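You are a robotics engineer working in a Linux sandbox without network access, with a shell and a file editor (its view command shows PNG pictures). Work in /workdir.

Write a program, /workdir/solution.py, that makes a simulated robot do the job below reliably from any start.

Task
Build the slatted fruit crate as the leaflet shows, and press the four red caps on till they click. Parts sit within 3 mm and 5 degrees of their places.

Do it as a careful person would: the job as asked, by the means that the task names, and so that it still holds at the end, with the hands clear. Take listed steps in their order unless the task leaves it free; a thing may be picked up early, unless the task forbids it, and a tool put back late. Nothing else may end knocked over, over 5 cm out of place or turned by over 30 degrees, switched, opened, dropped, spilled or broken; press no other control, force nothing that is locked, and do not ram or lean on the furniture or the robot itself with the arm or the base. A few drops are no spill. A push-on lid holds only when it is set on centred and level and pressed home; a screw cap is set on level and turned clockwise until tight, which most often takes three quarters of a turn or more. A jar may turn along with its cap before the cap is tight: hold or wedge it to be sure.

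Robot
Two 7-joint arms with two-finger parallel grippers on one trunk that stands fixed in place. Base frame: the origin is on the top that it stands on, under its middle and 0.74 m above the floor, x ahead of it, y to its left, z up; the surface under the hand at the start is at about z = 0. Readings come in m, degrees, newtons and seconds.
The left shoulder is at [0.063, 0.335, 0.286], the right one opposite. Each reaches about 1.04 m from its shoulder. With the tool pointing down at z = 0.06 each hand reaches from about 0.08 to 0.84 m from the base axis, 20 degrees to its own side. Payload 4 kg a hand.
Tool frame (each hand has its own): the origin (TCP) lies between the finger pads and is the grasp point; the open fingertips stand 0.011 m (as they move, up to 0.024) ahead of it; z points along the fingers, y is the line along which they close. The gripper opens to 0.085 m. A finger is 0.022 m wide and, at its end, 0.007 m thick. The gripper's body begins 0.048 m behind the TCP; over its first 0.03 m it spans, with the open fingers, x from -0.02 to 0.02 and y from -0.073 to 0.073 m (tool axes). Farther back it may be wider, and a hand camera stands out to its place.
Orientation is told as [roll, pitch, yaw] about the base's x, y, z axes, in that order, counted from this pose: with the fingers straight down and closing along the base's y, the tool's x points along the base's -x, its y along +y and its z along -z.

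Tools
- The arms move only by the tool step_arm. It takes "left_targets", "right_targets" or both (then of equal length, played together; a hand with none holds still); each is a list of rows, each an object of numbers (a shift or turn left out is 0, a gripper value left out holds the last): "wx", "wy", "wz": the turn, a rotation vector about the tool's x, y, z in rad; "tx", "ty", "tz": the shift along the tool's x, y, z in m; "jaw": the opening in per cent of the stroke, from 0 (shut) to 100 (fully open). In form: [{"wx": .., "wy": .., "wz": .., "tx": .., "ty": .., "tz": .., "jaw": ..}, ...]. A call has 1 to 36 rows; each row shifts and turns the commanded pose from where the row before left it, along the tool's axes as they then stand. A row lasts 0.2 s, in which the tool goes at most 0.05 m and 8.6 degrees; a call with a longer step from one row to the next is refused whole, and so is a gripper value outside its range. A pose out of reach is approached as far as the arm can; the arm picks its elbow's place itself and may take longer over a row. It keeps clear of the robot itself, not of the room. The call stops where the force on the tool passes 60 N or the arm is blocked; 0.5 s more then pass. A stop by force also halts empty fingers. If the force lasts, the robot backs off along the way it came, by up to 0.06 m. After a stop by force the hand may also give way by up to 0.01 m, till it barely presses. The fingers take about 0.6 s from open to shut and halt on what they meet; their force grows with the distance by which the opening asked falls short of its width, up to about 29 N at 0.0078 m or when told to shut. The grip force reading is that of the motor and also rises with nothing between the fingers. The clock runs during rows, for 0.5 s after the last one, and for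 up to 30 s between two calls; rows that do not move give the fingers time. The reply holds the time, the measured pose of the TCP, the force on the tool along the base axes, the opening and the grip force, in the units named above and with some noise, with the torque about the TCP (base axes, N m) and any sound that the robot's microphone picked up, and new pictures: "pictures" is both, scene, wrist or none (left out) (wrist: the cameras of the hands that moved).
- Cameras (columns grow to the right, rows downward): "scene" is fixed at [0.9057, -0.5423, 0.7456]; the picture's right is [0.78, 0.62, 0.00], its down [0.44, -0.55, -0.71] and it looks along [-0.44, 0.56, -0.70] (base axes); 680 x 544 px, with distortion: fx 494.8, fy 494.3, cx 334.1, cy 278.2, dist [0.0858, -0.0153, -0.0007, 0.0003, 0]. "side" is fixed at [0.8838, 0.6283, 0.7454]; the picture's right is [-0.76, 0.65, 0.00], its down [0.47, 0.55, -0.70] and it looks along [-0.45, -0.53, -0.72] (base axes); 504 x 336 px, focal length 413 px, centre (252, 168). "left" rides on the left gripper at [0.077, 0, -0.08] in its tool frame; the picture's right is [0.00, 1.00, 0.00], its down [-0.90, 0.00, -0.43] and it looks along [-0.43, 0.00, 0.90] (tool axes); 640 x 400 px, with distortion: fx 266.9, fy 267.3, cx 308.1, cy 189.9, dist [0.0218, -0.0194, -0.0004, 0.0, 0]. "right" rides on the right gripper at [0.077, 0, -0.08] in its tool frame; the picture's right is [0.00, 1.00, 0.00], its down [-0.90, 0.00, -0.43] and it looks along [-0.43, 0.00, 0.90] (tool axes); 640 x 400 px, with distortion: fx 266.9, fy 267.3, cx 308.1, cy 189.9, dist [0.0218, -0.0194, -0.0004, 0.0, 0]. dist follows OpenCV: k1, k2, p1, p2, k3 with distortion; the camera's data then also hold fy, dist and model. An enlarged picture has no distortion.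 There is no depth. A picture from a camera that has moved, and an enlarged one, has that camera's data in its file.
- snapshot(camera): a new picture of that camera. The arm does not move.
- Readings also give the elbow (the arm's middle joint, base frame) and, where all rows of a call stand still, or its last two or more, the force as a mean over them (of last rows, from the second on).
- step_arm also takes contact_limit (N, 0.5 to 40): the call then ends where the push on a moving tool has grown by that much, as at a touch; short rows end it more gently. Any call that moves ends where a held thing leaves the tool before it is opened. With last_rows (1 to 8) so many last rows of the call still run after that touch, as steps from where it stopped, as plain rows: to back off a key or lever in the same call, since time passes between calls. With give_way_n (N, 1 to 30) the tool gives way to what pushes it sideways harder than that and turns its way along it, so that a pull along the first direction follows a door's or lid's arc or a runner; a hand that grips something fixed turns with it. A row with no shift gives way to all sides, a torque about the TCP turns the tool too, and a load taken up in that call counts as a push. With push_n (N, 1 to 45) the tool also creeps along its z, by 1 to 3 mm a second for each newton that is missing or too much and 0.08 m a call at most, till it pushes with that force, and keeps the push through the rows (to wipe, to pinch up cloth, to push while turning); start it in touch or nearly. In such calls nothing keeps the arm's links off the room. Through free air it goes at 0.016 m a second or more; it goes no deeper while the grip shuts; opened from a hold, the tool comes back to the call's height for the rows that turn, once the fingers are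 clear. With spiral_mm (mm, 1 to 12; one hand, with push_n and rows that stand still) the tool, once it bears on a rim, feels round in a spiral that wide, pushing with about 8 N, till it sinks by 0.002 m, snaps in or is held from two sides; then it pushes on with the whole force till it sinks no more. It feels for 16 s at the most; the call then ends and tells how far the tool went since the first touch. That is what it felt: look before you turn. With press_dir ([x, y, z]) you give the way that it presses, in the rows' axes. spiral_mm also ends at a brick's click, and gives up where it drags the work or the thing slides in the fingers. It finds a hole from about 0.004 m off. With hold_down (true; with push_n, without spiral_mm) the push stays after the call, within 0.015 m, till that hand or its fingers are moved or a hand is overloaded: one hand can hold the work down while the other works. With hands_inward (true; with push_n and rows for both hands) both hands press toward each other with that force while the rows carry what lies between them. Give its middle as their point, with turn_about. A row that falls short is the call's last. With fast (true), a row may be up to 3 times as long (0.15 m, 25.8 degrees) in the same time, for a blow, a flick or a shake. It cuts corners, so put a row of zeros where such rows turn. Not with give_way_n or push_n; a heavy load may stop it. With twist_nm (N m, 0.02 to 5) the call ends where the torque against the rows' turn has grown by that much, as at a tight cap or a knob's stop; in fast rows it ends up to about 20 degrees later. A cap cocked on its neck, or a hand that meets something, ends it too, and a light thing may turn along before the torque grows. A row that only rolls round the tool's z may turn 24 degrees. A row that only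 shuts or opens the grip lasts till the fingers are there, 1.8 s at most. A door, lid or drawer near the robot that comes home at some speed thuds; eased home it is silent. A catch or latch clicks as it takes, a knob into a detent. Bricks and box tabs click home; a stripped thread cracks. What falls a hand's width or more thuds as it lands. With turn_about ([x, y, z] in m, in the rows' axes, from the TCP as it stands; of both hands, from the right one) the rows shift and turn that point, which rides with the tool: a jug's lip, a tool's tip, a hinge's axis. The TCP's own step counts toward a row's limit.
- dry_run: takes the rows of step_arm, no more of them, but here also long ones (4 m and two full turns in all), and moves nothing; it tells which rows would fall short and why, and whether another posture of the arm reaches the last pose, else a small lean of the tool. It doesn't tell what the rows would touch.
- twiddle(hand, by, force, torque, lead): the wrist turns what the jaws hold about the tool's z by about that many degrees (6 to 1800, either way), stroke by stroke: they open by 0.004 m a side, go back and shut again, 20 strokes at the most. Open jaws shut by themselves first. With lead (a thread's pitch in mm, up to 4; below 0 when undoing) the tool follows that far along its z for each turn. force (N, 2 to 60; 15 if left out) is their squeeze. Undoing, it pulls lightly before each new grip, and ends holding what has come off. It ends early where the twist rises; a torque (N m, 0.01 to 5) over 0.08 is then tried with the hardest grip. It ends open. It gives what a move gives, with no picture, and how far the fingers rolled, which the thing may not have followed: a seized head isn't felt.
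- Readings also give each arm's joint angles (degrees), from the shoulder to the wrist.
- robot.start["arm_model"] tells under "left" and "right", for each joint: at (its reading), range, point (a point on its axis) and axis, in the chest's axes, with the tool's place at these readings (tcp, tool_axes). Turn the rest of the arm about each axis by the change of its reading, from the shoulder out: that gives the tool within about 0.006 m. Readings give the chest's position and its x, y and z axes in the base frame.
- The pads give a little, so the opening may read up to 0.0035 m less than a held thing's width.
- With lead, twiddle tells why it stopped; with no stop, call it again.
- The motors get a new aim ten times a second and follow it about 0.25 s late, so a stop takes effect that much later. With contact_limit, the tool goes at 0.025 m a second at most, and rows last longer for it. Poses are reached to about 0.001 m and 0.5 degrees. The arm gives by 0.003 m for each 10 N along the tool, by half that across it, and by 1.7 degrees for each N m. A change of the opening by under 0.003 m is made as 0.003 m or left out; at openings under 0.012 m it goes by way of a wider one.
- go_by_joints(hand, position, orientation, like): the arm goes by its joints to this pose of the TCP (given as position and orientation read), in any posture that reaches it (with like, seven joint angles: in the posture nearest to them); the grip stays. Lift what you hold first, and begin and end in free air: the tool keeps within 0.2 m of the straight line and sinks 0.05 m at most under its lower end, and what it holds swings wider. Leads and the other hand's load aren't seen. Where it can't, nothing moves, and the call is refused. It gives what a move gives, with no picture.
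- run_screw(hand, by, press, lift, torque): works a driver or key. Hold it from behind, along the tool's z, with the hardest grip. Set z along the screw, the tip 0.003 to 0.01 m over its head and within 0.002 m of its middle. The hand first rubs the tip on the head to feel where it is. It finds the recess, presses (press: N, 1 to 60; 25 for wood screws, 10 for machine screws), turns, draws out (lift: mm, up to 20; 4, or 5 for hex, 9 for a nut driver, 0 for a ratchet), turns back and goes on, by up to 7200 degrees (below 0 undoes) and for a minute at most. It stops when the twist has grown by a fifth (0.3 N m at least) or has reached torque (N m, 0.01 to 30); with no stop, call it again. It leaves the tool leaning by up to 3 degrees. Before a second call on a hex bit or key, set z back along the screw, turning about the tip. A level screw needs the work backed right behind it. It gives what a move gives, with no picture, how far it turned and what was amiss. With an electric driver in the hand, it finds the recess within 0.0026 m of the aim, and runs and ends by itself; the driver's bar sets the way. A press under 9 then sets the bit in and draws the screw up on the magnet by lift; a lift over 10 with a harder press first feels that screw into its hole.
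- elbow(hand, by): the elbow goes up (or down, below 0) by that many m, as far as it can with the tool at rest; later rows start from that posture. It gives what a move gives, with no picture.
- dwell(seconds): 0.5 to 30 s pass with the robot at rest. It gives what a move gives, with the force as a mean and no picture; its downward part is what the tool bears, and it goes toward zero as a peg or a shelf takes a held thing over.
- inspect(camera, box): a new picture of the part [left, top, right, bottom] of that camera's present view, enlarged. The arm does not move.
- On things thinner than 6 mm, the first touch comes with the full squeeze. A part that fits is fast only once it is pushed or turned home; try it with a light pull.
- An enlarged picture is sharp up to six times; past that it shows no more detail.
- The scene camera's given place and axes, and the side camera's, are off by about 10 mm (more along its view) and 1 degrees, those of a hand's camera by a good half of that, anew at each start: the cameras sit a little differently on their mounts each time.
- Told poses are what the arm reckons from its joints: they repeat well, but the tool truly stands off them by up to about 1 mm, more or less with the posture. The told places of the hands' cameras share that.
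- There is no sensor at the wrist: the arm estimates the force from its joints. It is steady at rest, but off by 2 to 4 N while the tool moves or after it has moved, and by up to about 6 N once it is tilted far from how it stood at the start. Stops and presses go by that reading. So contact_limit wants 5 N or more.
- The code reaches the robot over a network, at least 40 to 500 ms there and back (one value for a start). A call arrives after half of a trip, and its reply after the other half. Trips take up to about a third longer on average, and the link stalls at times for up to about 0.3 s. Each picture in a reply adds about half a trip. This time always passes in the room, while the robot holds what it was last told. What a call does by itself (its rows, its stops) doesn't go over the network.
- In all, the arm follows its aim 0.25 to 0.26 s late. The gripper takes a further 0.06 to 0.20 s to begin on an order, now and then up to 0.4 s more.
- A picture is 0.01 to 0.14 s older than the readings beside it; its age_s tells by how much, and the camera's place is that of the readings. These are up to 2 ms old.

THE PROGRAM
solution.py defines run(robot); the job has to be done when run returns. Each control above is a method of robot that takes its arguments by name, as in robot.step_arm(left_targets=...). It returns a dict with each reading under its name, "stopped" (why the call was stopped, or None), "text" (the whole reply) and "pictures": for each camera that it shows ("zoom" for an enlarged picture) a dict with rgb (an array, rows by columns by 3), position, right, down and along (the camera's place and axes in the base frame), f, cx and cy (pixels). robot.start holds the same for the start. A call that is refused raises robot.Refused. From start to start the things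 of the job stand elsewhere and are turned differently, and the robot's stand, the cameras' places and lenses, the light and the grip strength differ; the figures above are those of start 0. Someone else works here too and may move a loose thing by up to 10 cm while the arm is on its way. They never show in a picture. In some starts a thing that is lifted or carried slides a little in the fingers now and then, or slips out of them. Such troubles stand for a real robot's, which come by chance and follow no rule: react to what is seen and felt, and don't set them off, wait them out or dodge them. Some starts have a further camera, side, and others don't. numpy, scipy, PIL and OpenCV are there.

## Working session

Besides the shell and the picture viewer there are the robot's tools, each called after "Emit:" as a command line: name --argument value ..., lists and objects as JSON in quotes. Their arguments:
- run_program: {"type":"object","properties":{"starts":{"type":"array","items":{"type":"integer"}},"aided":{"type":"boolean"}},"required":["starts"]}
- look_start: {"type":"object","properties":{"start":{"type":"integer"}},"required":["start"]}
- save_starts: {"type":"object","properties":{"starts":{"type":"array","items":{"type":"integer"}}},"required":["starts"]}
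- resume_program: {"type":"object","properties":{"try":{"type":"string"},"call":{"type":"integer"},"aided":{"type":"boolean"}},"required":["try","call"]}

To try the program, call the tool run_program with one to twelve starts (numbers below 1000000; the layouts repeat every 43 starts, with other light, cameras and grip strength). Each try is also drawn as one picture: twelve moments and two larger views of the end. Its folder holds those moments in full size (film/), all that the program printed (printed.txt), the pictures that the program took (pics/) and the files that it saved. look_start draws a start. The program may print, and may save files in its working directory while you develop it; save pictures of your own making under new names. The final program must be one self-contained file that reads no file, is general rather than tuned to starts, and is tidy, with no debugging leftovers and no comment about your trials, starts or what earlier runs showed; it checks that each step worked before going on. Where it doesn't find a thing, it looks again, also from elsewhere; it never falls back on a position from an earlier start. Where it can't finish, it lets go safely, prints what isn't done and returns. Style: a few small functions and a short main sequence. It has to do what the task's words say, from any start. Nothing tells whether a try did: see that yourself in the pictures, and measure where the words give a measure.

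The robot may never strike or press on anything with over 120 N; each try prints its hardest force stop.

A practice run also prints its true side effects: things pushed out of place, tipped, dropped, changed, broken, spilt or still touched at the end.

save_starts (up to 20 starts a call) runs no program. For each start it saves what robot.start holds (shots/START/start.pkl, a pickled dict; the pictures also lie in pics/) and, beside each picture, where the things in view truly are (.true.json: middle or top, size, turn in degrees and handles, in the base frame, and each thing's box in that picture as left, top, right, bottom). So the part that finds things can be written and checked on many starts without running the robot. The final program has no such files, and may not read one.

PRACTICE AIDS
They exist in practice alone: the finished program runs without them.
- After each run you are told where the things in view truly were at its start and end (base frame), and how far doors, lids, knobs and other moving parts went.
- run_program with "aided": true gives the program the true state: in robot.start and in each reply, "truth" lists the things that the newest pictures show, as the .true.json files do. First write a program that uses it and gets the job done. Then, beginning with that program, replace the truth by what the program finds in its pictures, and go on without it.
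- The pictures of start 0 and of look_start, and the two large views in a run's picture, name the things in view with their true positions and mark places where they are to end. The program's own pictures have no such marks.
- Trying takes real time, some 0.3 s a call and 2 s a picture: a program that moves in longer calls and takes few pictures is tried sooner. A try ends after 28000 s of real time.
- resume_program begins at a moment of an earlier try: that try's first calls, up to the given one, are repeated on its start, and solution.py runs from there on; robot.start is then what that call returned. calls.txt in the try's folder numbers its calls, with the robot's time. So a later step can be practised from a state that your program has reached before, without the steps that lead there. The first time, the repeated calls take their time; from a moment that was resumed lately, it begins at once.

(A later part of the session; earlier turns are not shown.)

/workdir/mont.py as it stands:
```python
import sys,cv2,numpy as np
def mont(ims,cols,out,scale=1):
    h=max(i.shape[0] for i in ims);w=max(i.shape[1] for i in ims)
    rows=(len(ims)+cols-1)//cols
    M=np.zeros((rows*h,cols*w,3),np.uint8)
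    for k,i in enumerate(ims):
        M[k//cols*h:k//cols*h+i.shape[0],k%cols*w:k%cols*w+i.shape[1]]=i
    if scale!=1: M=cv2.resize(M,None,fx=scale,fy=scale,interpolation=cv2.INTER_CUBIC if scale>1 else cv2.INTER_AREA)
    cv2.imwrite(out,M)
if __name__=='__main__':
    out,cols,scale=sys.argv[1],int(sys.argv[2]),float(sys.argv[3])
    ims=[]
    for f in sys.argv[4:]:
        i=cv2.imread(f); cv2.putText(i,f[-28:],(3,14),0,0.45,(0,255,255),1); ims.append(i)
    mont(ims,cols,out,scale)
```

View /workdir/v/a.png

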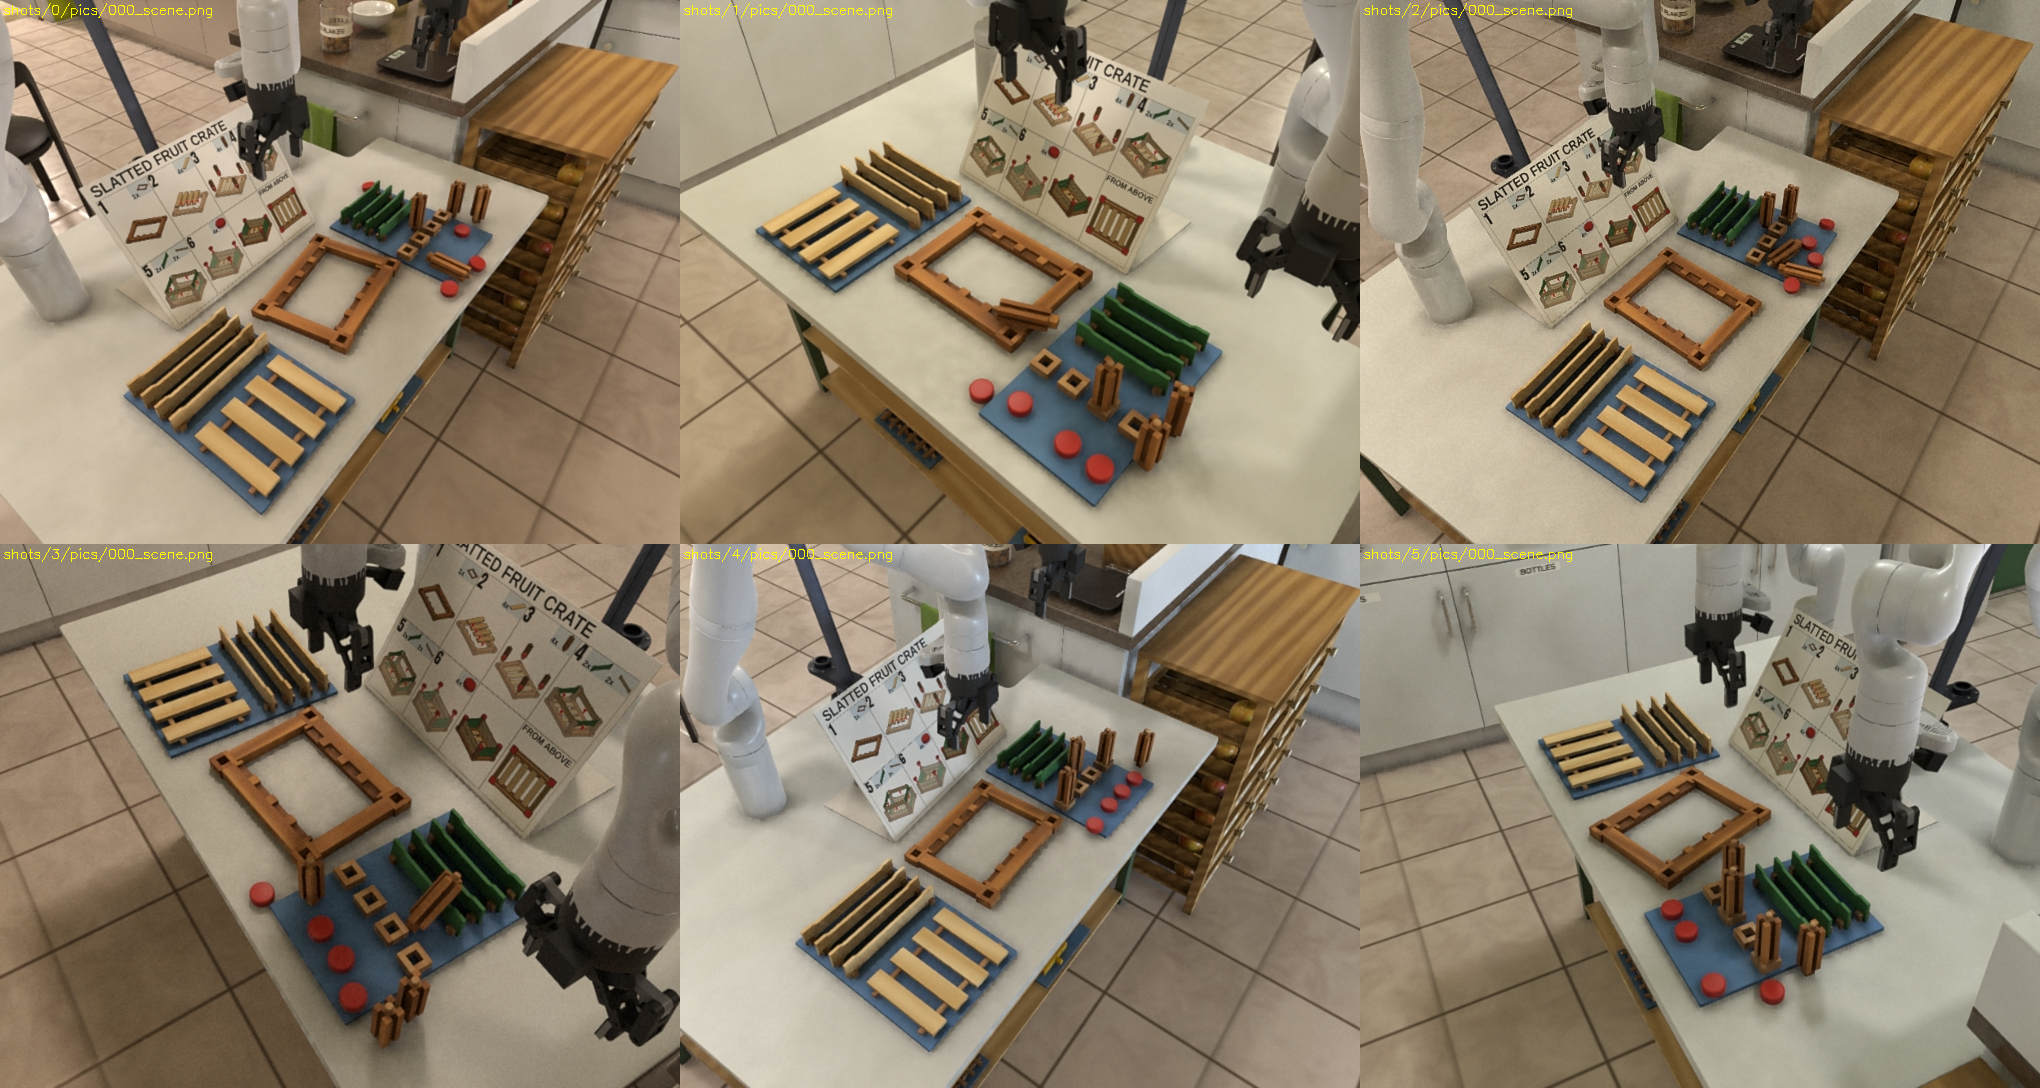

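View /workdir/v/b.png

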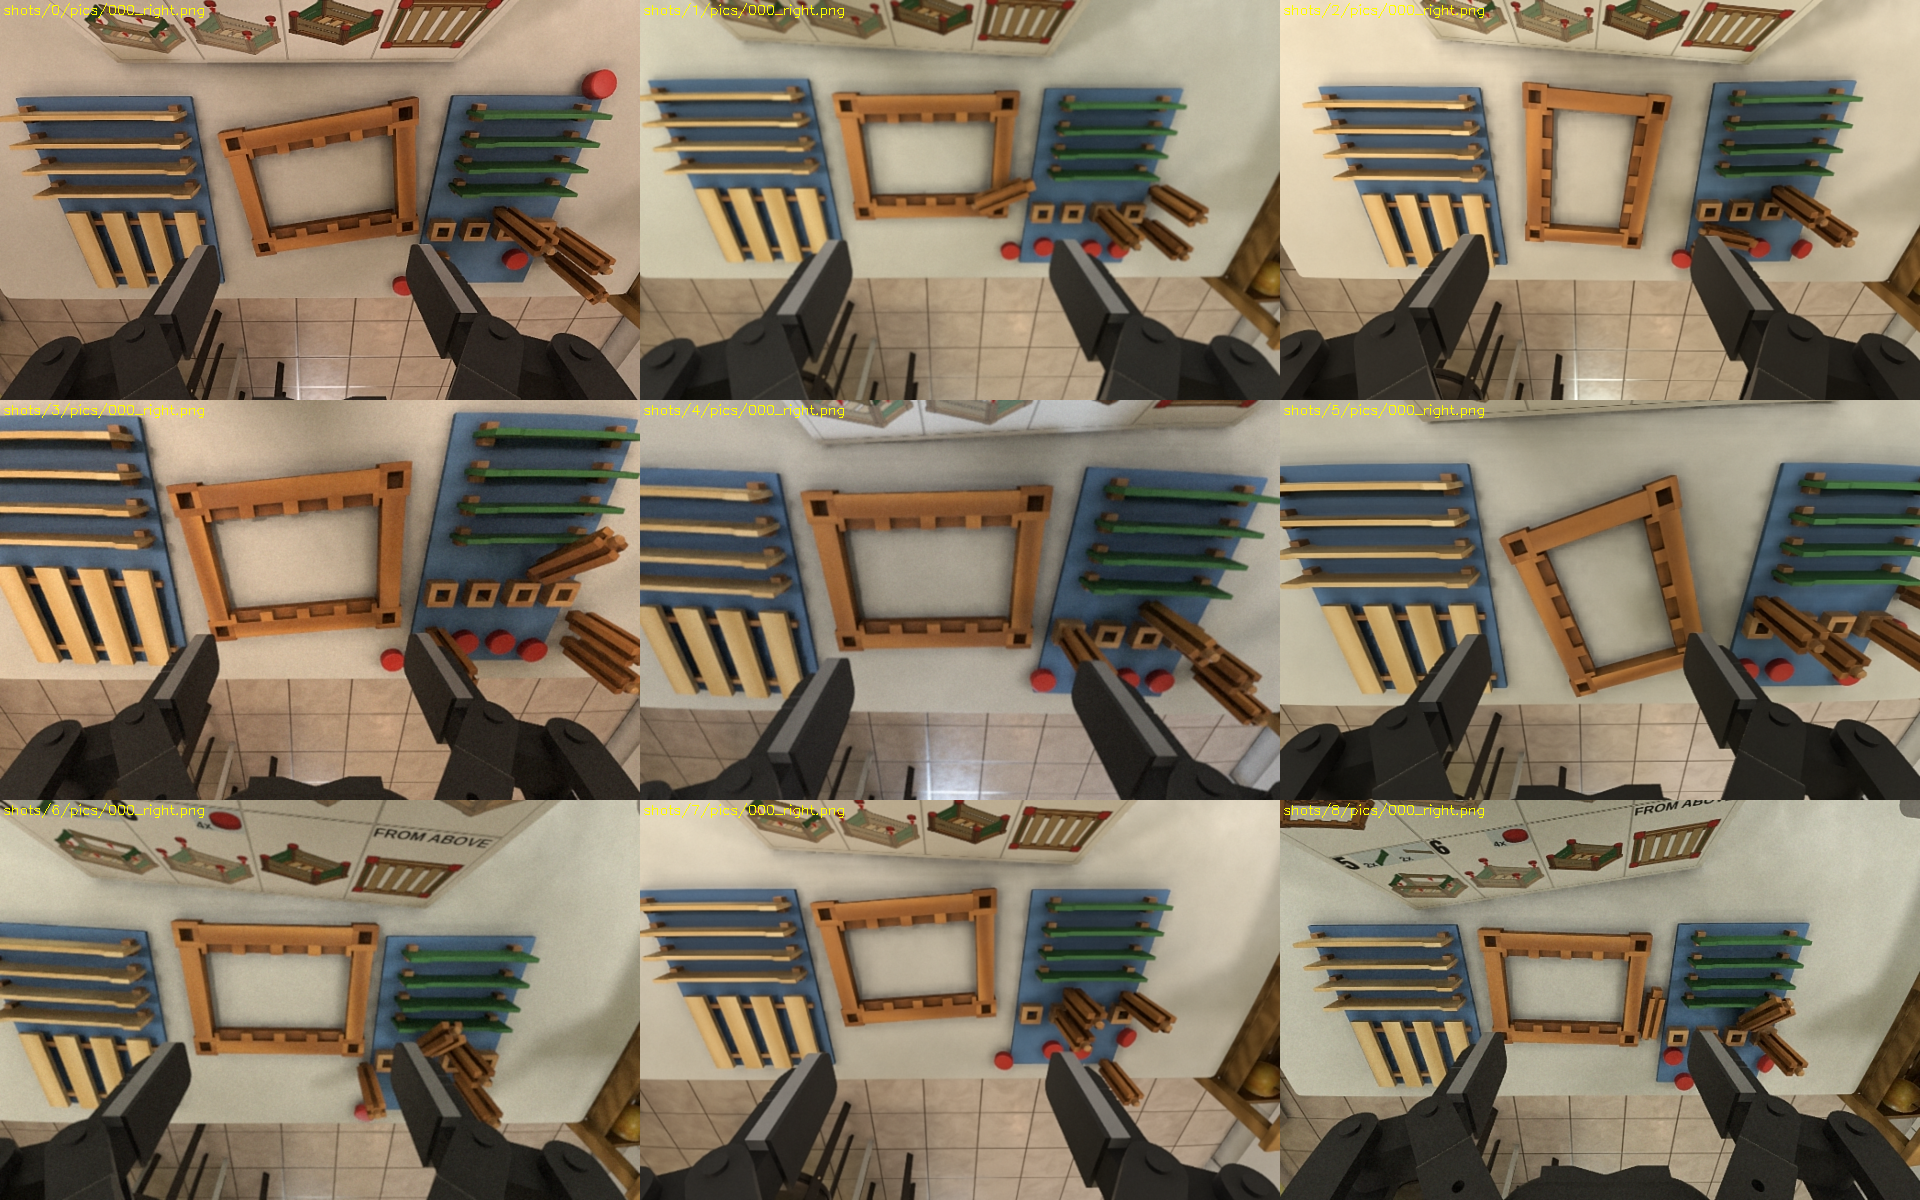

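```bash
cd /workdir; mkdir -p dev; cat > dev/base0.py <<'E'
import numpy as np, cv2, pickle
from scipy.spatial.transform import Rotation as Rot
R0=np.diag([-1.,1,-1])
def ori(rpy): return Rot.from_euler('xyz',rpy,degrees=True).as_matrix()@R0
class Bot:
    def __init__(s,robot):
        s.r=robot; s.last=robot.start
        s.cmd={h:s.pose(h) for h in('left','right')}
        s.log=[]
    def pose(s,h): return np.array(s.last[h+'_position']),ori(s.last[h+'_orientation'])
    def rows(s,h,way,step=0.045,turn=8):
        p,R=s.cmd[h]; out=[]
        for q,Q,jaw in way:
            q=np.array(q,float); rv=Rot.from_matrix(R.T@Q).as_rotvec()
            n=int(max(1,np.ceil(np.linalg.norm(q-p)/step),np.ceil(np.degrees(np.linalg.norm(rv))/turn)))
            d=(q-p)/n; dR=Rot.from_rotvec(rv/n).as_matrix()
            for i in range(n):
                t=R.T@d
                row=dict(zip(('wx','wy','wz','tx','ty','tz'),map(float,[*rv/n,*t])))
                if jaw is not None: row['jaw']=jaw
                out.append(row); R=R@dR
            p=q
        s.cmd[h]=(p,R)
        return out
    def go(s,h,p,R,jaw=None,step=0.045,**kw):
        rows=s.rows(h,[(p,R,jaw)],step)
        for i in range(0,len(rows),36):
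            s.last=s.r.step_arm(**{h+'_targets':rows[i:i+36]},**kw)
            if s.last['stopped']:
                print('stopped',s.last['stopped']); s.cmd[h]=s.pose(h); break
        return s.last
E
cat dev/base0.py > solution.py; cat >> solution.py <<'E'
def run(robot):
    b=Bot(robot); L=[]
    def keep(n,r):
        print(n, r['text']); L.append((n,r))
    keep('z',robot.inspect(camera='scene',box=[280,50,530,280]))
    b.go('right',[0.45,-0.25,0.25],ori([0,0,0]))
    keep('z',robot.inspect(camera='scene',box=[280,40,420,140]))
    keep('z',robot.inspect(camera='scene',box=[380,70,520,190]))
    keep('z',robot.inspect(camera='scene',box=[275,100,395,220]))
    keep('z',robot.inspect(camera='scene',box=[360,150,490,280]))
    keep('m',b.go('right',[0.43,0.01,0.14],ori([0,0,0]),pictures='wrist'))
    keep('z',robot.inspect(camera='right',box=[0,0,320,200]))
    keep('m',b.go('left',[0.50,0.33,0.17],ori([0,0,0]),pictures='wrist'))
    keep('z',robot.inspect(camera='left',box=[200,60,520,260]))
    keep('s',robot.snapshot(camera='left'))
    print(L[-1][1].get('truth'))
    pickle.dump(L,open('L.pkl','wb'))
E
```

```text
(no output)
```

Emit:
run_program --starts '[1]' --aided true

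```text
start 1: the program ran to its end; ended at 8 s after 11 calls; force stops 0; side effects: none; picture: runs/003_start1/film.png
truly, at the start (base frame, m): crate bottom frame middle [0.443, 0.01, 0.01], turned 91.0 degrees; floor slat middle [0.562, -0.353, 0.02], turned 90.0 degrees; corner post middle [0.494, 0.127, 0.033], turned -155.0 degrees; long side slat middle [0.449, -0.272, 0.028], turned 90.0 degrees; green end slat middle [0.46, 0.28, 0.028], turned 90.0 degrees; floor slat middle [0.562, -0.299, 0.02], turned 90.0 degrees; corner post middle [0.499, 0.394, 0.052], turned 19.0 degrees; long side slat middle [0.414, -0.273, 0.028], turned 90.0 degrees; green end slat middle [0.425, 0.28, 0.028], turned 90.0 degrees; floor slat middle [0.562, -0.245, 0.02], turned 90.0 degrees; corner post middle [0.535, 0.306, 0.062], turned 90.0 degrees; long side slat middle [0.379, -0.273, 0.028], turned 90.0 degrees; green end slat middle [0.39, 0.28, 0.028], turned 90.0 degrees; floor slat middle [0.561, -0.191, 0.02], turned 90.0 degrees; corner post middle [0.563, 0.395, 0.052], turned 85.0 degrees; long side slat middle [0.344, -0.273, 0.028], turned 90.0 degrees
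truly, at the end (base frame, m): crate bottom frame middle [0.443, 0.01, 0.01], turned 91.0 degrees; floor slat middle [0.562, -0.353, 0.02], turned 90.0 degrees; corner post middle [0.494, 0.127, 0.033], turned -155.0 degrees; long side slat middle [0.449, -0.272, 0.028], turned 90.0 degrees; green end slat middle [0.46, 0.28, 0.028], turned 90.0 degrees; floor slat middle [0.562, -0.299, 0.02], turned 90.0 degrees; corner post middle [0.499, 0.394, 0.052], turned 19.0 degrees; long side slat middle [0.414, -0.273, 0.028], turned 90.0 degrees; green end slat middle [0.425, 0.28, 0.028], turned 90.0 degrees; floor slat middle [0.562, -0.245, 0.02], turned 90.0 degrees; corner post middle [0.535, 0.306, 0.062], turned 90.0 degrees; long side slat middle [0.379, -0.273, 0.028], turned 90.0 degrees; green end slat middle [0.39, 0.28, 0.028], turned 90.0 degrees; floor slat middle [0.561, -0.191, 0.02], turned 90.0 degrees; corner post middle [0.563, 0.395, 0.052], turned 85.0 degrees; long side slat middle [0.344, -0.273, 0.028], turned 90.0 degrees
rn about the tool's z of: [360.0, -50.0]
chest position: [-0.0, -0.0001, 0.2859]
chest axes: [[1.0, -0.0001, 0.0], [0.0001, 1.0, 0.0], [0.0, 0.0, 1.0]]
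z 2.00 times; it has an f, cx and cy of its own
s taken
[{'name': 'crate bottom frame', 'centre': [0.443, 0.01, 0.01], 'size': [0.264, 0.208, 0.02], 'yaw': 91.0, 'tilt': 0, 'foot_top_z': [0.0, 0.02]}, {'name': 'floor slat', 'centre': [0.562, -0.353, 0.02], 'size': [0.032, 0.15, 0.008], 'yaw': 90.0, 'tilt': 0, 'foot_top_z': [0.016, 0.024]}, {'name': 'corner post', 'centre': [0.494, 0.127, 0.033], 'size': [0.026, 0.026, 0.104], 'yaw': -155.0, 'tilt': 90, 'foot_top_z': [0.02, 0.046]}, {'name': 'long side slat', 'centre': [0.449, -0.272, 0.028], 'size': [0.214, 0.006, 0.04], 'yaw': 90.0, 'tilt': 0, 'foot_top_z': [0.008, 0.048]}, {'name': 'green end slat', 'centre': [0.46, 0.28, 0.028], 'size': [0.158, 0.006, 0.04], 'yaw': 90.0, 'tilt': 0, 'foot_top_z': [0.008, 0.048]}, {'name': 'floor slat', 'centre': [0.562, -0.299, 0.02], 'size': [0.032, 0.15, 0.008], 'yaw': 90.0, 'tilt': 0, 'foot_top_z': [0.016, 0.024]}, {'name': 'corner post', 'centre': [0.499, 0.394, 0.052], 'size': [0.026, 0.026, 0.104], 'yaw': 19.0, 'tilt': 0, 'foot_top_z': [0.0, 0.104]}, {'name': 'long side slat', 'centre': [0.414, -0.273, 0.028], 'size': [0.214, 0.006, 0.04], 'yaw': 90.0, 'tilt': 0, 'foot_top_z': [0.008, 0.048]}, {'name': 'green end slat', 'centre': [0.425, 0.28, 0.028], 'size': [0.158, 0.006, 0.04], 'yaw': 90.0, 'tilt': 0, 'foot_top_z': [0.008, 0.048]}, {'name': 'floor slat', 'centre': [0.562, -0.245, 0.02], 'size': [0.032, 0.15, 0.008], 'yaw': 90.0, 'tilt': 0, 'foot_top_z': [0.016, 0.024]}, {'name': 'corner post', 'centre': [0.535, 0.306, 0.062], 'size': [0.026, 0.026, 0.104], 'yaw': 90.0, 'tilt': 0, 'foot_top_z': [0.01, 0.114]}, {'name': 'long side slat', 'centre': [0.379, -0.273, 0.028], 'size': [0.214, 0.006, 0.04], 'yaw': 90.0, 'tilt': 0, 'foot_top_z': [0.008, 0.048]}, {'name': 'green end slat',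 'centre': [0.39, 0.28, 0.028], 'size': [0.158, 0.006, 0.04], 'yaw': 90.0, 'tilt': 0, 'foot_top_z': [0.008, 0.048]}, {'name': 'floor slat', 'centre': [0.561, -0.191, 0.02], 'size': [0.032, 0.15, 0.008], 'yaw': 90.0, 'tilt': 0, 'foot_top_z': [0.016, 0.024]}, {'name': 'corner post', 'centre': [0.563, 0.395, 0.052], 'size': [0.026, 0.026, 0.104], 'yaw': 85.0, 'tilt': 0, 'foot_top_z': [0.0, 0.104]}, {'name': 'long side slat', 'centre': [0.344, -0.273, 0.028], 'size': [0.214, 0.006, 0.04], 'yaw': 90.0, 'tilt': 0, 'foot_top_z': [0.008, 0.048]}]
```

```bash
cd /workdir; ls runs/003_start1 runs/003_start1/pics; cat runs/003_start1/calls.txt; cut -c1-300 runs/003_start1/printed.txt | head -40; python3 mont.py v/a.png 2 1 $(ls runs/003_start1/pics/*.png | grep -v 000_ | sed -n 2,5p)
```

```text
runs/003_start1:
L.pkl
calls.txt
film
film.png
pics
printed.txt
solution.py

runs/003_start1/pics:
000_left.json
000_left.png
000_right.json
000_right.png
000_scene.json
000_scene.png
000_side.json
000_side.png
001_zoom.json
001_zoom.png
003_zoom.json
003_zoom.png
004_zoom.json
004_zoom.png
005_zoom.json
005_zoom.png
006_zoom.json
006_zoom.png
007_right.json
007_right.png
009_zoom.json
009_zoom.png
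010_left.json
010_left.png
011_zoom.json
011_zoom.png
012_left.json
012_left.png
1 0.1 s inspect
2 2.9 s step_arm
3 3.0 s inspect
4 3.2 s inspect
5 3.3 s inspect
6 3.5 s inspect
7 6.3 s step_arm
8 6.5 s inspect
9 8.1 s step_arm
10 8.2 s inspect
11 8.3 s snapshot
z 2.40 times; it has an f, cx and cy of its own
z 4.88 times; it has an f, cx and cy of its own
z 4.59 times; it has an f, cx and cy of its own
z 4.58 times; it has an f, cx and cy of its own
z 4.21 times; it has an f, cx and cy of its own
m t: 6.3
left_position: [0.4468, 0.4634, 0.2625]
left_orientation: [0.0, -0.1, -0.1]
left_ft_force: [0.1, 0.1, -0.2]
left_moment: [0.0, 0.02, 0.02]
left_width: 0.0851
left_gripper_force: 0.1
left_joint angles: [25.7, 24.4, 64.5, 97.4, -23.0, 72.9, -136.2]
left_elbow: [0.2248, 0.26, 0.6671]
right_position: [0.4299, 0.0094, 0.1411]
right_orientation: [0.1, 0.0, -0.1]
right_ft_force: [1.0, 0.8, 1.0]
right_moment: [-0.04, 0.24, -0.09]
right_width: 0.0851
right_gripper_force: 0.1
right_joint angles: [45.2, 35.2, 4.5, 89.5, -3.2, 55.3, 140.3]
right_elbow: [0.2349, -0.161, 0.6291]
right joints allow a turn about the tool's z of: [360.0, -90.0]
chest position: [-0.0, -0.0001, 0.2859]
chest axes: [[1.0, 0.0, 0.0], [0.0, 1.0, 0.0], [0.0, 0.0, 1.0]]
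z 1.93 times; it has an f, cx and cy of its own
m t: 8.1
left_position: [0.4999, 0.33, 0.1696]
left_orientation: [0.1, 0.0, -0.1]
left_ft_force: [-1.3, 3.1, 1.4]
left_moment: [-0.45, -0.09, -0.01]
left_width: 0.0851
left_gripper_force: 0.2
left_joint angles: [37.3, 35.2, 57.9, 101.2, -33.2, 62.6, -148.0]
left_elbow: [0.2621, 0.187, 0.6269]
right_position: [0.43, 0.0091, 0.1408]
right_orientation: [0.0, 0.0, -0.1]
right_ft_force: [1.8, 0.7, 1.7]
right_moment: [0.08, 0.33, 0.04]
right_width: 0.0851
```

View /workdir/v/a.png

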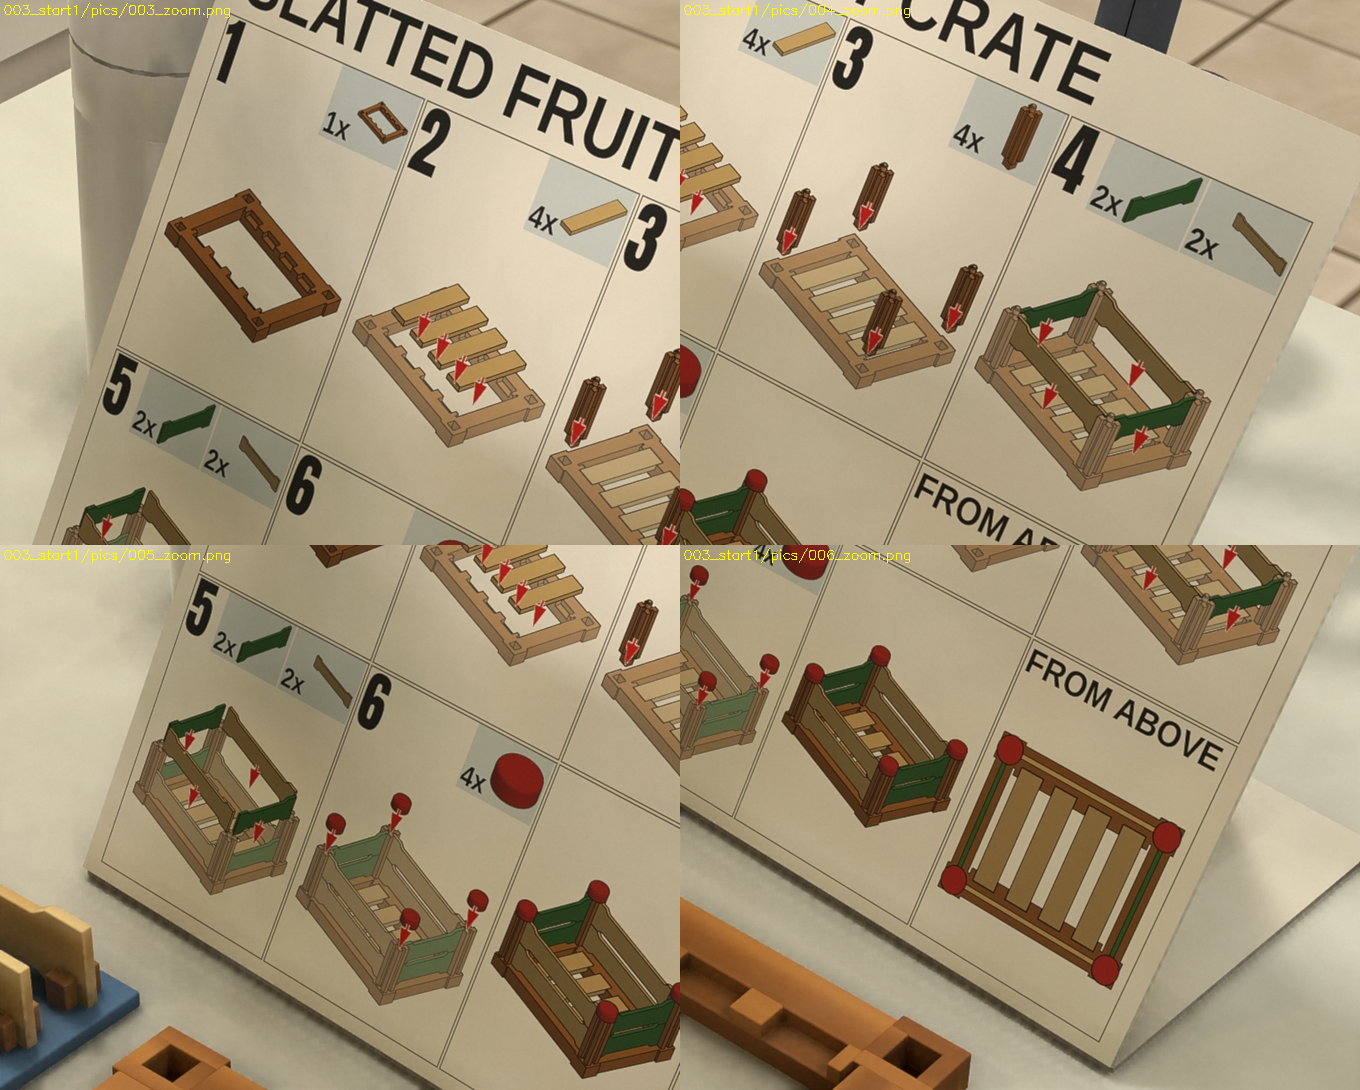

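```bash
cd /workdir; python3 mont.py v/a.png 2 1.4 runs/003_start1/pics/{007_right,009_zoom,010_left,011_zoom}.png; cat runs/003_start1/pics/{010_left,011_zoom}.json
```

```text
{"position": [0.4232, 0.3294, 0.25], "right": [0.0001, 1.0, 0.0033], "down": [0.9035, -0.0015, 0.4286], "along": [0.4286, 0.0029, -0.9035], "f": 266.9, "cx": 308.1, "cy": 189.9, "fy": 267.3, "dist": [0.0218, -0.0194, -0.0004, 0.0, 0], "model": "radial", "age_s": 0.041}{"position": [0.4231, 0.3297, 0.2501], "right": [0.0, 1.0, 0.0022], "down": [0.9032, -0.0009, 0.4293], "along": [0.4293, 0.002, -0.9032], "f": 532.6, "cx": 217.0, "cy": 257.3, "age_s": 0.024}
```

View /workdir/v/a.png

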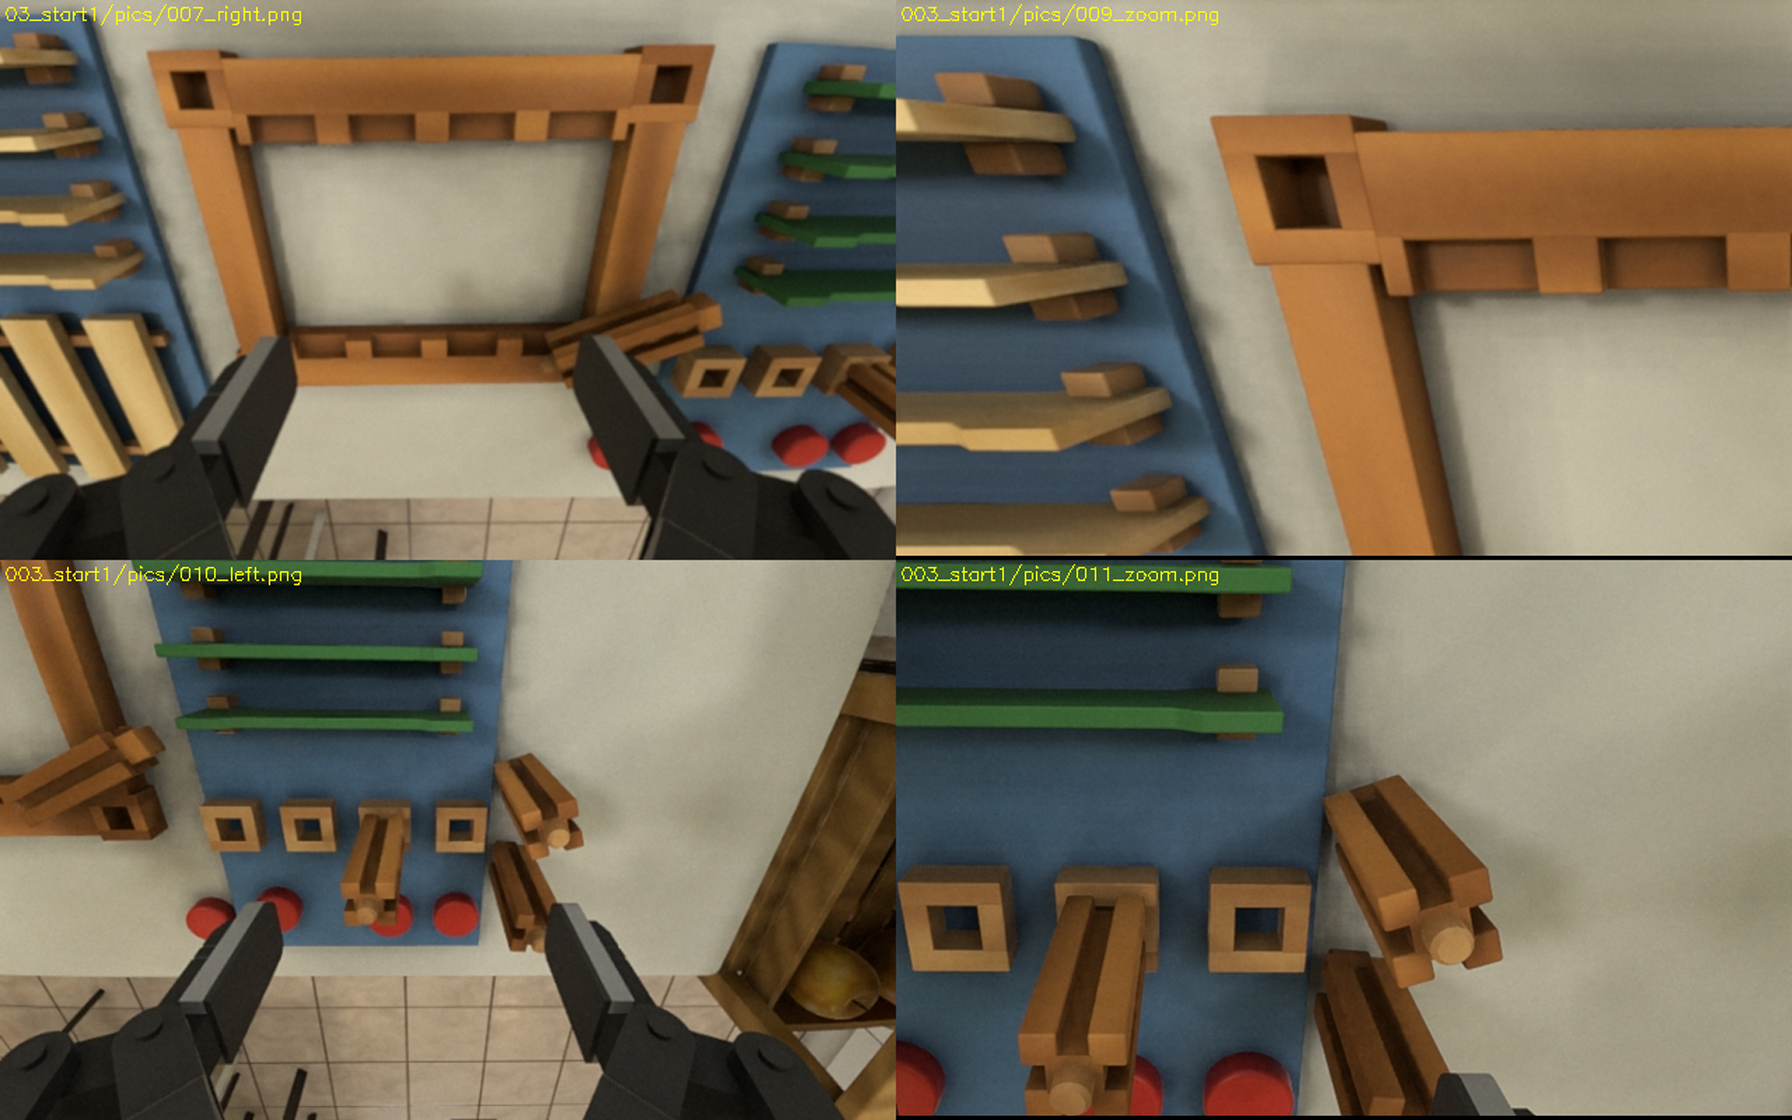

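```bash
cd /workdir; python3 - <<'E'
import pickle,numpy as np,sys
sys.path.insert(0,'dev')
from base0 import *
np.set_printoptions(precision=4,suppress=True,linewidth=200)
A=[]
for s in range(30):
    d=pickle.load(open(f'shots/{s}/start.pkl','rb'))
    for h in('left','right'):
        p=np.array(d[h+'_position']);R=ori(d[h+'_orientation']);c=d['pictures'][h]
        A.append(np.r_[R.T@(c['position']-p),R.T@c['along'],R.T@c['right']])
    c=d['pictures']['left'];r=d['pictures']['right'];sc=d['pictures']['scene']
    if s<22: print(s,d['left_position'],d['right_position'],c['f'],r['f'],c['cx'],c['cy'],'|',sc['position'],sc['f'],'side' in d['pictures'],d['chest position'][2],d['arm_model']['left']['point'][0])
A=np.array(A);np.set_printoptions(precision=5);print(A.mean(0),A.std(0))
E
cat dev/base0.py > dev/base1.py; cat >> dev/base1.py <<'E'
CAMP=np.array([0.0765,0,-0.080]); CAMR=np.array([[0,1,0],[-0.9028,0,-0.43],[-0.43,0,0.9028]]).T
class Ex(Bot):
    def __init__(s,robot):
        super().__init__(robot); s.L=[]
    def keep(s,tag,cam,r):
        pic=list(r['pictures'].values())[0]
        s.L.append(dict(tag=tag,cam=cam,pic=pic,truth=r.get('truth'),read={k:v for k,v in s.last.items() if k not in('pictures','truth','text')}))
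    def aim(s,h,target,dist,yaw,pitch=0,roll=0,jaw=None,up=12):
        R=ori([roll,pitch,yaw]); a=np.radians(up)
        ray=R@CAMR@np.array([0,-np.sin(a),np.cos(a)])
        p=np.array(target)-ray*dist-R@CAMP
        s.go(h,p,R,jaw); s.last=s.r.dwell(seconds=0.5)
    def snap(s,h,tag=''): s.keep(tag,h,s.r.snapshot(camera=h))
    def zoom(s,h,c,rad,tag=''):
        k=s.r.start['pictures'][h]
        if h in('left','right'):
            p,R=s.pose(h); q=(R@CAMR).T@(np.array(c)-p-R@CAMP)
        else: q=np.array([k['right'],k['down'],k['along']])@(np.array(c)-k['position'])
        H,W=k['rgb'].shape[:2]
        u,v=k['cx']+k['f']*q[0]/q[2],k['cy']+k['f']*q[1]/q[2]; hh=min(max(k['f']*rad/q[2],H/12),H/2); ww=hh*W/H
        u=np.clip(u,ww,W-ww);v=np.clip(v,hh,H-hh)
        s.keep(tag,h,s.r.inspect(camera=h,box=[int(u-ww),int(v-hh),int(u+ww),int(v+hh)]))
E
cat dev/base1.py > solution.py; cat >> solution.py <<'E'
def run(robot):
    b=Ex(robot)
    F=np.array([0.461,0.019,0.02]);RF=Rot.from_euler('z',100,degrees=True).as_matrix()
    cor=[F+RF@[a*0.114,c*0.086,0] for a in(-1,1) for c in(-1,1)]
    for h in('right','left'):
        sg=1 if h=='right' else -1
        for yaw,pitch,roll,d in[(0,0,0,.27),(70,0,0,.25),(-70,0,0,.25),(sg*-140,0,0,.25),(0,20,0,.25),(0,0,20,.25),(0,0,-20,.25)]:
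            b.aim(h,F,d+(0.03 if h=='left' else 0),yaw,pitch,roll); b.snap(h,'frame'); b.zoom(h,F,1,'framez')
        b.aim(h,[0.47,0.02,0],0.16,10,up=-14)
        for jaw in(100,60,35,10,100):
            b.go(h,*b.cmd[h],jaw=jaw); b.last=robot.dwell(seconds=0.5); b.snap(h,'finger'); b.zoom(h,b.cmd[h][0]-[0,0,0.005],0.04,'fingerz')
        if h=='right':
            for c,yaw in[(cor[0],0),(cor[0],-80),(cor[2],-20),(F+RF@[0.02,-0.07,0],10),(F+RF@[0.02,-0.07,0],-60)]:
                b.aim(h,c,0.13,yaw); b.zoom(h,c,0.04,'detail'); b.zoom(h,c,1,'framez')
            b.go(h,[0.5,-0.1,0.16],ori([0,0,0]))
            T=[0.48,-0.275,0.02]
            for yaw in(0,-90,-180): b.aim(h,T,0.27,yaw); b.zoom(h,T,1,'tray')
            for c,yaw,pitch in[([0.46,-0.36,0.03],-180,-25),([0.46,-0.36,0.03],-90,0),([0.53,-0.34,0.02],-60,0),([0.53,-0.34,0.02],60,0)]:
                b.aim(h,c,0.17,yaw,pitch,up=0); b.zoom(h,c,0.04,'traydetail'); b.zoom(h,c,1,'tray')
            b.go(h,[0.45,-0.4,0.25],ori([0,0,0]))
            b.zoom('scene',[0.42,-0.4,0.32],0.12,'hand')
        else:
            b.go(h,[0.47,0.02,0.2],ori([0,0,0]))
            T=[0.52,0.30,0.03]
            for yaw in(-60,0,90,180): b.aim(h,T,0.28,yaw); b.zoom(h,T,1,'ltray')
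            for c,d,yaws in[([0.631,0.211,0.021],0.21,(180,90,0)),([0.599,0.409,0.07],0.17,(-60,0,90,180)),([0.505,0.288,0.1],0.14,(90,0))]:
                for yaw in yaws: b.aim(h,c,d,yaw); b.zoom(h,c,0.06 if d>.15 else .025,'post')
    pickle.dump(b.L,open('L.pkl','wb'))
E
```

```text
0 [0.407, 0.4535, 0.322] [0.3765, -0.0066, 0.2892] 266.9 266.9 308.1 189.9 | [ 0.9057 -0.5423  0.7456] 494.8 True 0.2858 [0.06, 0.33, -0.1283]
1 [0.4468, 0.4634, 0.2625] [0.3745, 0.0384, 0.3375] 266.9 266.9 308.1 189.9 | [0.9742 0.542  0.7635] 638.4 True 0.2859 [0.06, 0.33, -0.1283]
2 [0.3998, 0.4217, 0.3429] [0.372, -0.0544, 0.3339] 266.9 266.9 308.1 189.9 | [ 0.9702 -0.7631  1.07  ] 644.7 True 0.2858 [0.06, 0.33, -0.1283]
3 [0.5107, 0.4288, 0.2457] [0.4543, -0.0696, 0.2435] 266.9 266.9 308.1 189.9 | [0.8384 0.5365 0.849 ] 672.6 True 0.2858 [0.06, 0.33, -0.1283]
4 [0.4044, 0.219, 0.339] [0.446, -0.1118, 0.2489] 266.9 266.9 308.1 189.9 | [ 1.0466 -0.8537  1.0538] 673.2 True 0.2859 [0.06, 0.33, -0.1283]
5 [0.4861, 0.4115, 0.2509] [0.4586, -0.0333, 0.2419] 266.9 266.9 308.1 189.9 | [0.9872 0.9479 0.8786] 728.6 True 0.2859 [0.06, 0.33, -0.1283]
6 [0.503, 0.4488, 0.2578] [0.3738, -0.0343, 0.2834] 266.9 266.9 308.1 189.9 | [ 1.0439 -0.5876  0.737 ] 568.8 True 0.2858 [0.06, 0.33, -0.1283]
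7 [0.4543, 0.2992, 0.3298] [0.3733, -0.0471, 0.3438] 266.9 266.9 308.1 189.9 | [ 0.9126 -0.9779  0.9232] 706.5 True 0.2857 [0.06, 0.33, -0.1283]
8 [0.5316, 0.4081, 0.3119] [0.376, -0.0044, 0.3301] 266.9 266.9 308.1 189.9 | [0.9388 0.4968 0.8161] 639.7 True 0.2857 [0.06, 0.33, -0.1283]
9 [0.3978, 0.547, 0.294] [0.3748, 0.034, 0.3022] 266.9 266.9 308.1 189.9 | [ 0.8604 -0.5439  0.7446] 478.3 True 0.2858 [0.06, 0.33, -0.1283]
10 [0.5199, 0.3506, 0.2817] [0.4453, -0.1123, 0.2954] 266.9 266.9 308.1 189.9 | [ 1.2417 -0.7077  0.9913] 728.6 True 0.2857 [0.06, 0.33, -0.1283]
11 [0.5112, 0.3633, 0.2932] [0.3752, -0.029, 0.2798] 266.9 266.9 308.1 189.9 | [0.9356 0.4834 0.8026] 588.2 True 0.2859 [0.06, 0.33, -0.1283]
12 [0.455, 0.5987, 0.278] [0.3744, 0.0314, 0.3267] 266.9 266.9 308.1 189.9 | [0.953  0.7331 0.7949] 620.5 True 0.2859 [0.06, 0.33, -0.1283]
13 [0.471, 0.4666, 0.2421] [0.3752, -0.0267, 0.2915] 266.9 266.9 308.1 189.9 | [0.9293 0.6175 0.744 ] 608.5 True 0.2859 [0.06, 0.33, -0.1283]
14 [0.4891, 0.2368, 0.2828] [0.5042, -0.205, 0.2491] 266.9 266.9 308.1 189.9 | [ 0.9769 -0.5671  0.8299] 533.2 True 0.2856 [0.06, 0.33, -0.1283]
15 [0.435, 0.4739, 0.2805] [0.3759, -0.018, 0.2595] 266.9 266.9 308.1 189.9 | [0.9681 0.6051 0.7187] 633.8 True 0.2857 [0.06, 0.33, -0.1283]
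16 [0.364, 0.2813, 0.3491] [0.3759, -0.0145, 0.3195] 266.9 266.9 308.1 189.9 | [0.9105 0.6304 0.6478] 639.4 True 0.2858 [0.06, 0.33, -0.1283]
17 [0.4879, 0.2401, 0.2633] [0.448, -0.1041, 0.3024] 266.9 266.9 308.1 189.9 | [ 1.3752 -1.1627  1.1495] 728.6 True 0.2857 [0.06, 0.33, -0.1283]
18 [0.3889, 0.4625, 0.3268] [0.3744, -0.0348, 0.2723] 266.9 266.9 308.1 189.9 | [ 1.0302 -0.5641  1.1824] 641.8 True 0.2858 [0.06, 0.33, -0.1283]
19 [0.4612, 0.425, 0.3333] [0.3763, 0.0037, 0.2835] 266.9 266.9 308.1 189.9 | [ 0.9376 -0.4581  0.8655] 475.0 True 0.2857 [0.06, 0.33, -0.1283]
20 [0.5079, 0.3606, 0.2923] [0.4435, -0.1212, 0.2827] 266.9 266.9 308.1 189.9 | [0.8275 0.5815 0.757 ] 678.5 True 0.286 [0.06, 0.33, -0.1283]
21 [0.4548, 0.2982, 0.2994] [0.3674, -0.0794, 0.3216] 266.9 266.9 308.1 189.9 | [1.0131 0.4312 0.706 ] 640.9 True 0.2858 [0.06, 0.33, -0.1283]
[ 0.0768   0.00006 -0.08004 -0.42997 -0.00004  0.90285 -0.00011  1.       0.00002] [0.00075 0.00066 0.00082 0.00077 0.00117 0.00037 0.0011  0.      0.00115]
```

Emit:
run_program --starts '[0]' --aided true

```text
start 0: the program ran to its end; ended at 202 s after 188 calls; force stops 0; side effects: none; picture: runs/004_start0/film.png
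truly, at the start (base frame, m): crate bottom frame middle [0.461, 0.019, 0.01], turned 100.0 degrees; floor slat middle [0.573, -0.356, 0.02], turned 90.0 degrees; corner post middle [0.631, 0.211, 0.021], turned -5.0 degrees; long side slat middle [0.46, -0.275, 0.028], turned 90.0 degrees; green end slat middle [0.46, 0.28, 0.028], turned 90.0 degrees; floor slat middle [0.573, -0.302, 0.02], turned 90.0 degrees; corner post middle [0.505, 0.288, 0.06], turned -84.0 degrees; long side slat middle [0.425, -0.275, 0.028], turned 90.0 degrees; green end slat middle [0.425, 0.28, 0.028], turned 90.0 degrees; floor slat middle [0.573, -0.248, 0.02], turned 90.0 degrees; corner post middle [0.599, 0.409, 0.052], turned -133.0 degrees; long side slat middle [0.39, -0.275, 0.028], turned 90.0 degrees; green end slat middle [0.39, 0.28, 0.028], turned 90.0 degrees; floor slat middle [0.573, -0.194, 0.02], turned 90.0 degrees; corner post middle [0.546, 0.391, 0.052], turned -179.0 degrees; long side slat middle [0.355, -0.275, 0.028], turned 90.0 degrees
truly, at the end (base frame, m): crate bottom frame middle [0.461, 0.019, 0.01], turned 100.0 degrees; floor slat middle [0.573, -0.356, 0.02], turned 90.0 degrees; corner post middle [0.631, 0.211, 0.021], turned -5.0 degrees; long side slat middle [0.46, -0.275, 0.028], turned 90.0 degrees; green end slat middle [0.46, 0.28, 0.028], turned 90.0 degrees; floor slat middle [0.573, -0.302, 0.02], turned 90.0 degrees; corner post middle [0.505, 0.288, 0.06], turned -84.0 degrees; long side slat middle [0.425, -0.275, 0.028], turned 90.0 degrees; green end slat middle [0.425, 0.28, 0.028], turned 90.0 degrees; floor slat middle [0.573, -0.248, 0.02], turned 90.0 degrees; corner post middle [0.599, 0.409, 0.052], turned -133.0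 degrees; long side slat middle [0.39, -0.275, 0.028], turned 90.0 degrees; green end slat middle [0.39, 0.28, 0.028], turned 90.0 degrees; floor slat middle [0.573, -0.194, 0.02], turned 90.0 degrees; corner post middle [0.546, 0.391, 0.052], turned -179.0 degrees; long side slat middle [0.355, -0.275, 0.028], turned 90.0 degrees
```

```bash
cd /workdir; cat runs/004_start0/printed.txt | head; cat > showL.py <<'E'
import pickle,sys,cv2,numpy as np
from mont import mont
L=pickle.load(open(sys.argv[1]+'/L.pkl','rb'))
if len(sys.argv)==2:
    print([(i,l['tag'],l['cam'][0]) for i,l in enumerate(L)])
else:
    ims=[]
    for i in map(int,sys.argv[5:]):
        im=np.ascontiguousarray(L[i]['pic']['rgb'][...,::-1]); cv2.putText(im,str(i),(3,14),0,0.5,(0,255,255),1); ims.append(im)
    mont(ims,int(sys.argv[3]),sys.argv[2],float(sys.argv[4]))
E
python3 showL.py runs/004_start0 | tr -d "' "
```

```text
[(0,frame,r),(1,framez,r),(2,frame,r),(3,framez,r),(4,frame,r),(5,framez,r),(6,frame,r),(7,framez,r),(8,frame,r),(9,framez,r),(10,frame,r),(11,framez,r),(12,frame,r),(13,framez,r),(14,finger,r),(15,fingerz,r),(16,finger,r),(17,fingerz,r),(18,finger,r),(19,fingerz,r),(20,finger,r),(21,fingerz,r),(22,finger,r),(23,fingerz,r),(24,detail,r),(25,framez,r),(26,detail,r),(27,framez,r),(28,detail,r),(29,framez,r),(30,detail,r),(31,framez,r),(32,detail,r),(33,framez,r),(34,tray,r),(35,tray,r),(36,tray,r),(37,traydetail,r),(38,tray,r),(39,traydetail,r),(40,tray,r),(41,traydetail,r),(42,tray,r),(43,traydetail,r),(44,tray,r),(45,hand,s),(46,frame,l),(47,framez,l),(48,frame,l),(49,framez,l),(50,frame,l),(51,framez,l),(52,frame,l),(53,framez,l),(54,frame,l),(55,framez,l),(56,frame,l),(57,framez,l),(58,frame,l),(59,framez,l),(60,finger,l),(61,fingerz,l),(62,finger,l),(63,fingerz,l),(64,finger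,l),(65,fingerz,l),(66,finger,l),(67,fingerz,l),(68,finger,l),(69,fingerz,l),(70,ltray,l),(71,ltray,l),(72,ltray,l),(73,ltray,l),(74,post,l),(75,post,l),(76,post,l),(77,post,l),(78,post,l),(79,post,l),(80,post,l),(81,post,l),(82,post,l)]
```

```bash
cd /workdir; python3 showL.py runs/004_start0 v/a.png 3 1 14 15 17 19 21 45 24 26 32;  python3 showL.py runs/004_start0 v/b.png 3 1 37 38 41 74 75 77 79 81 72
```

```text
(no output)
```

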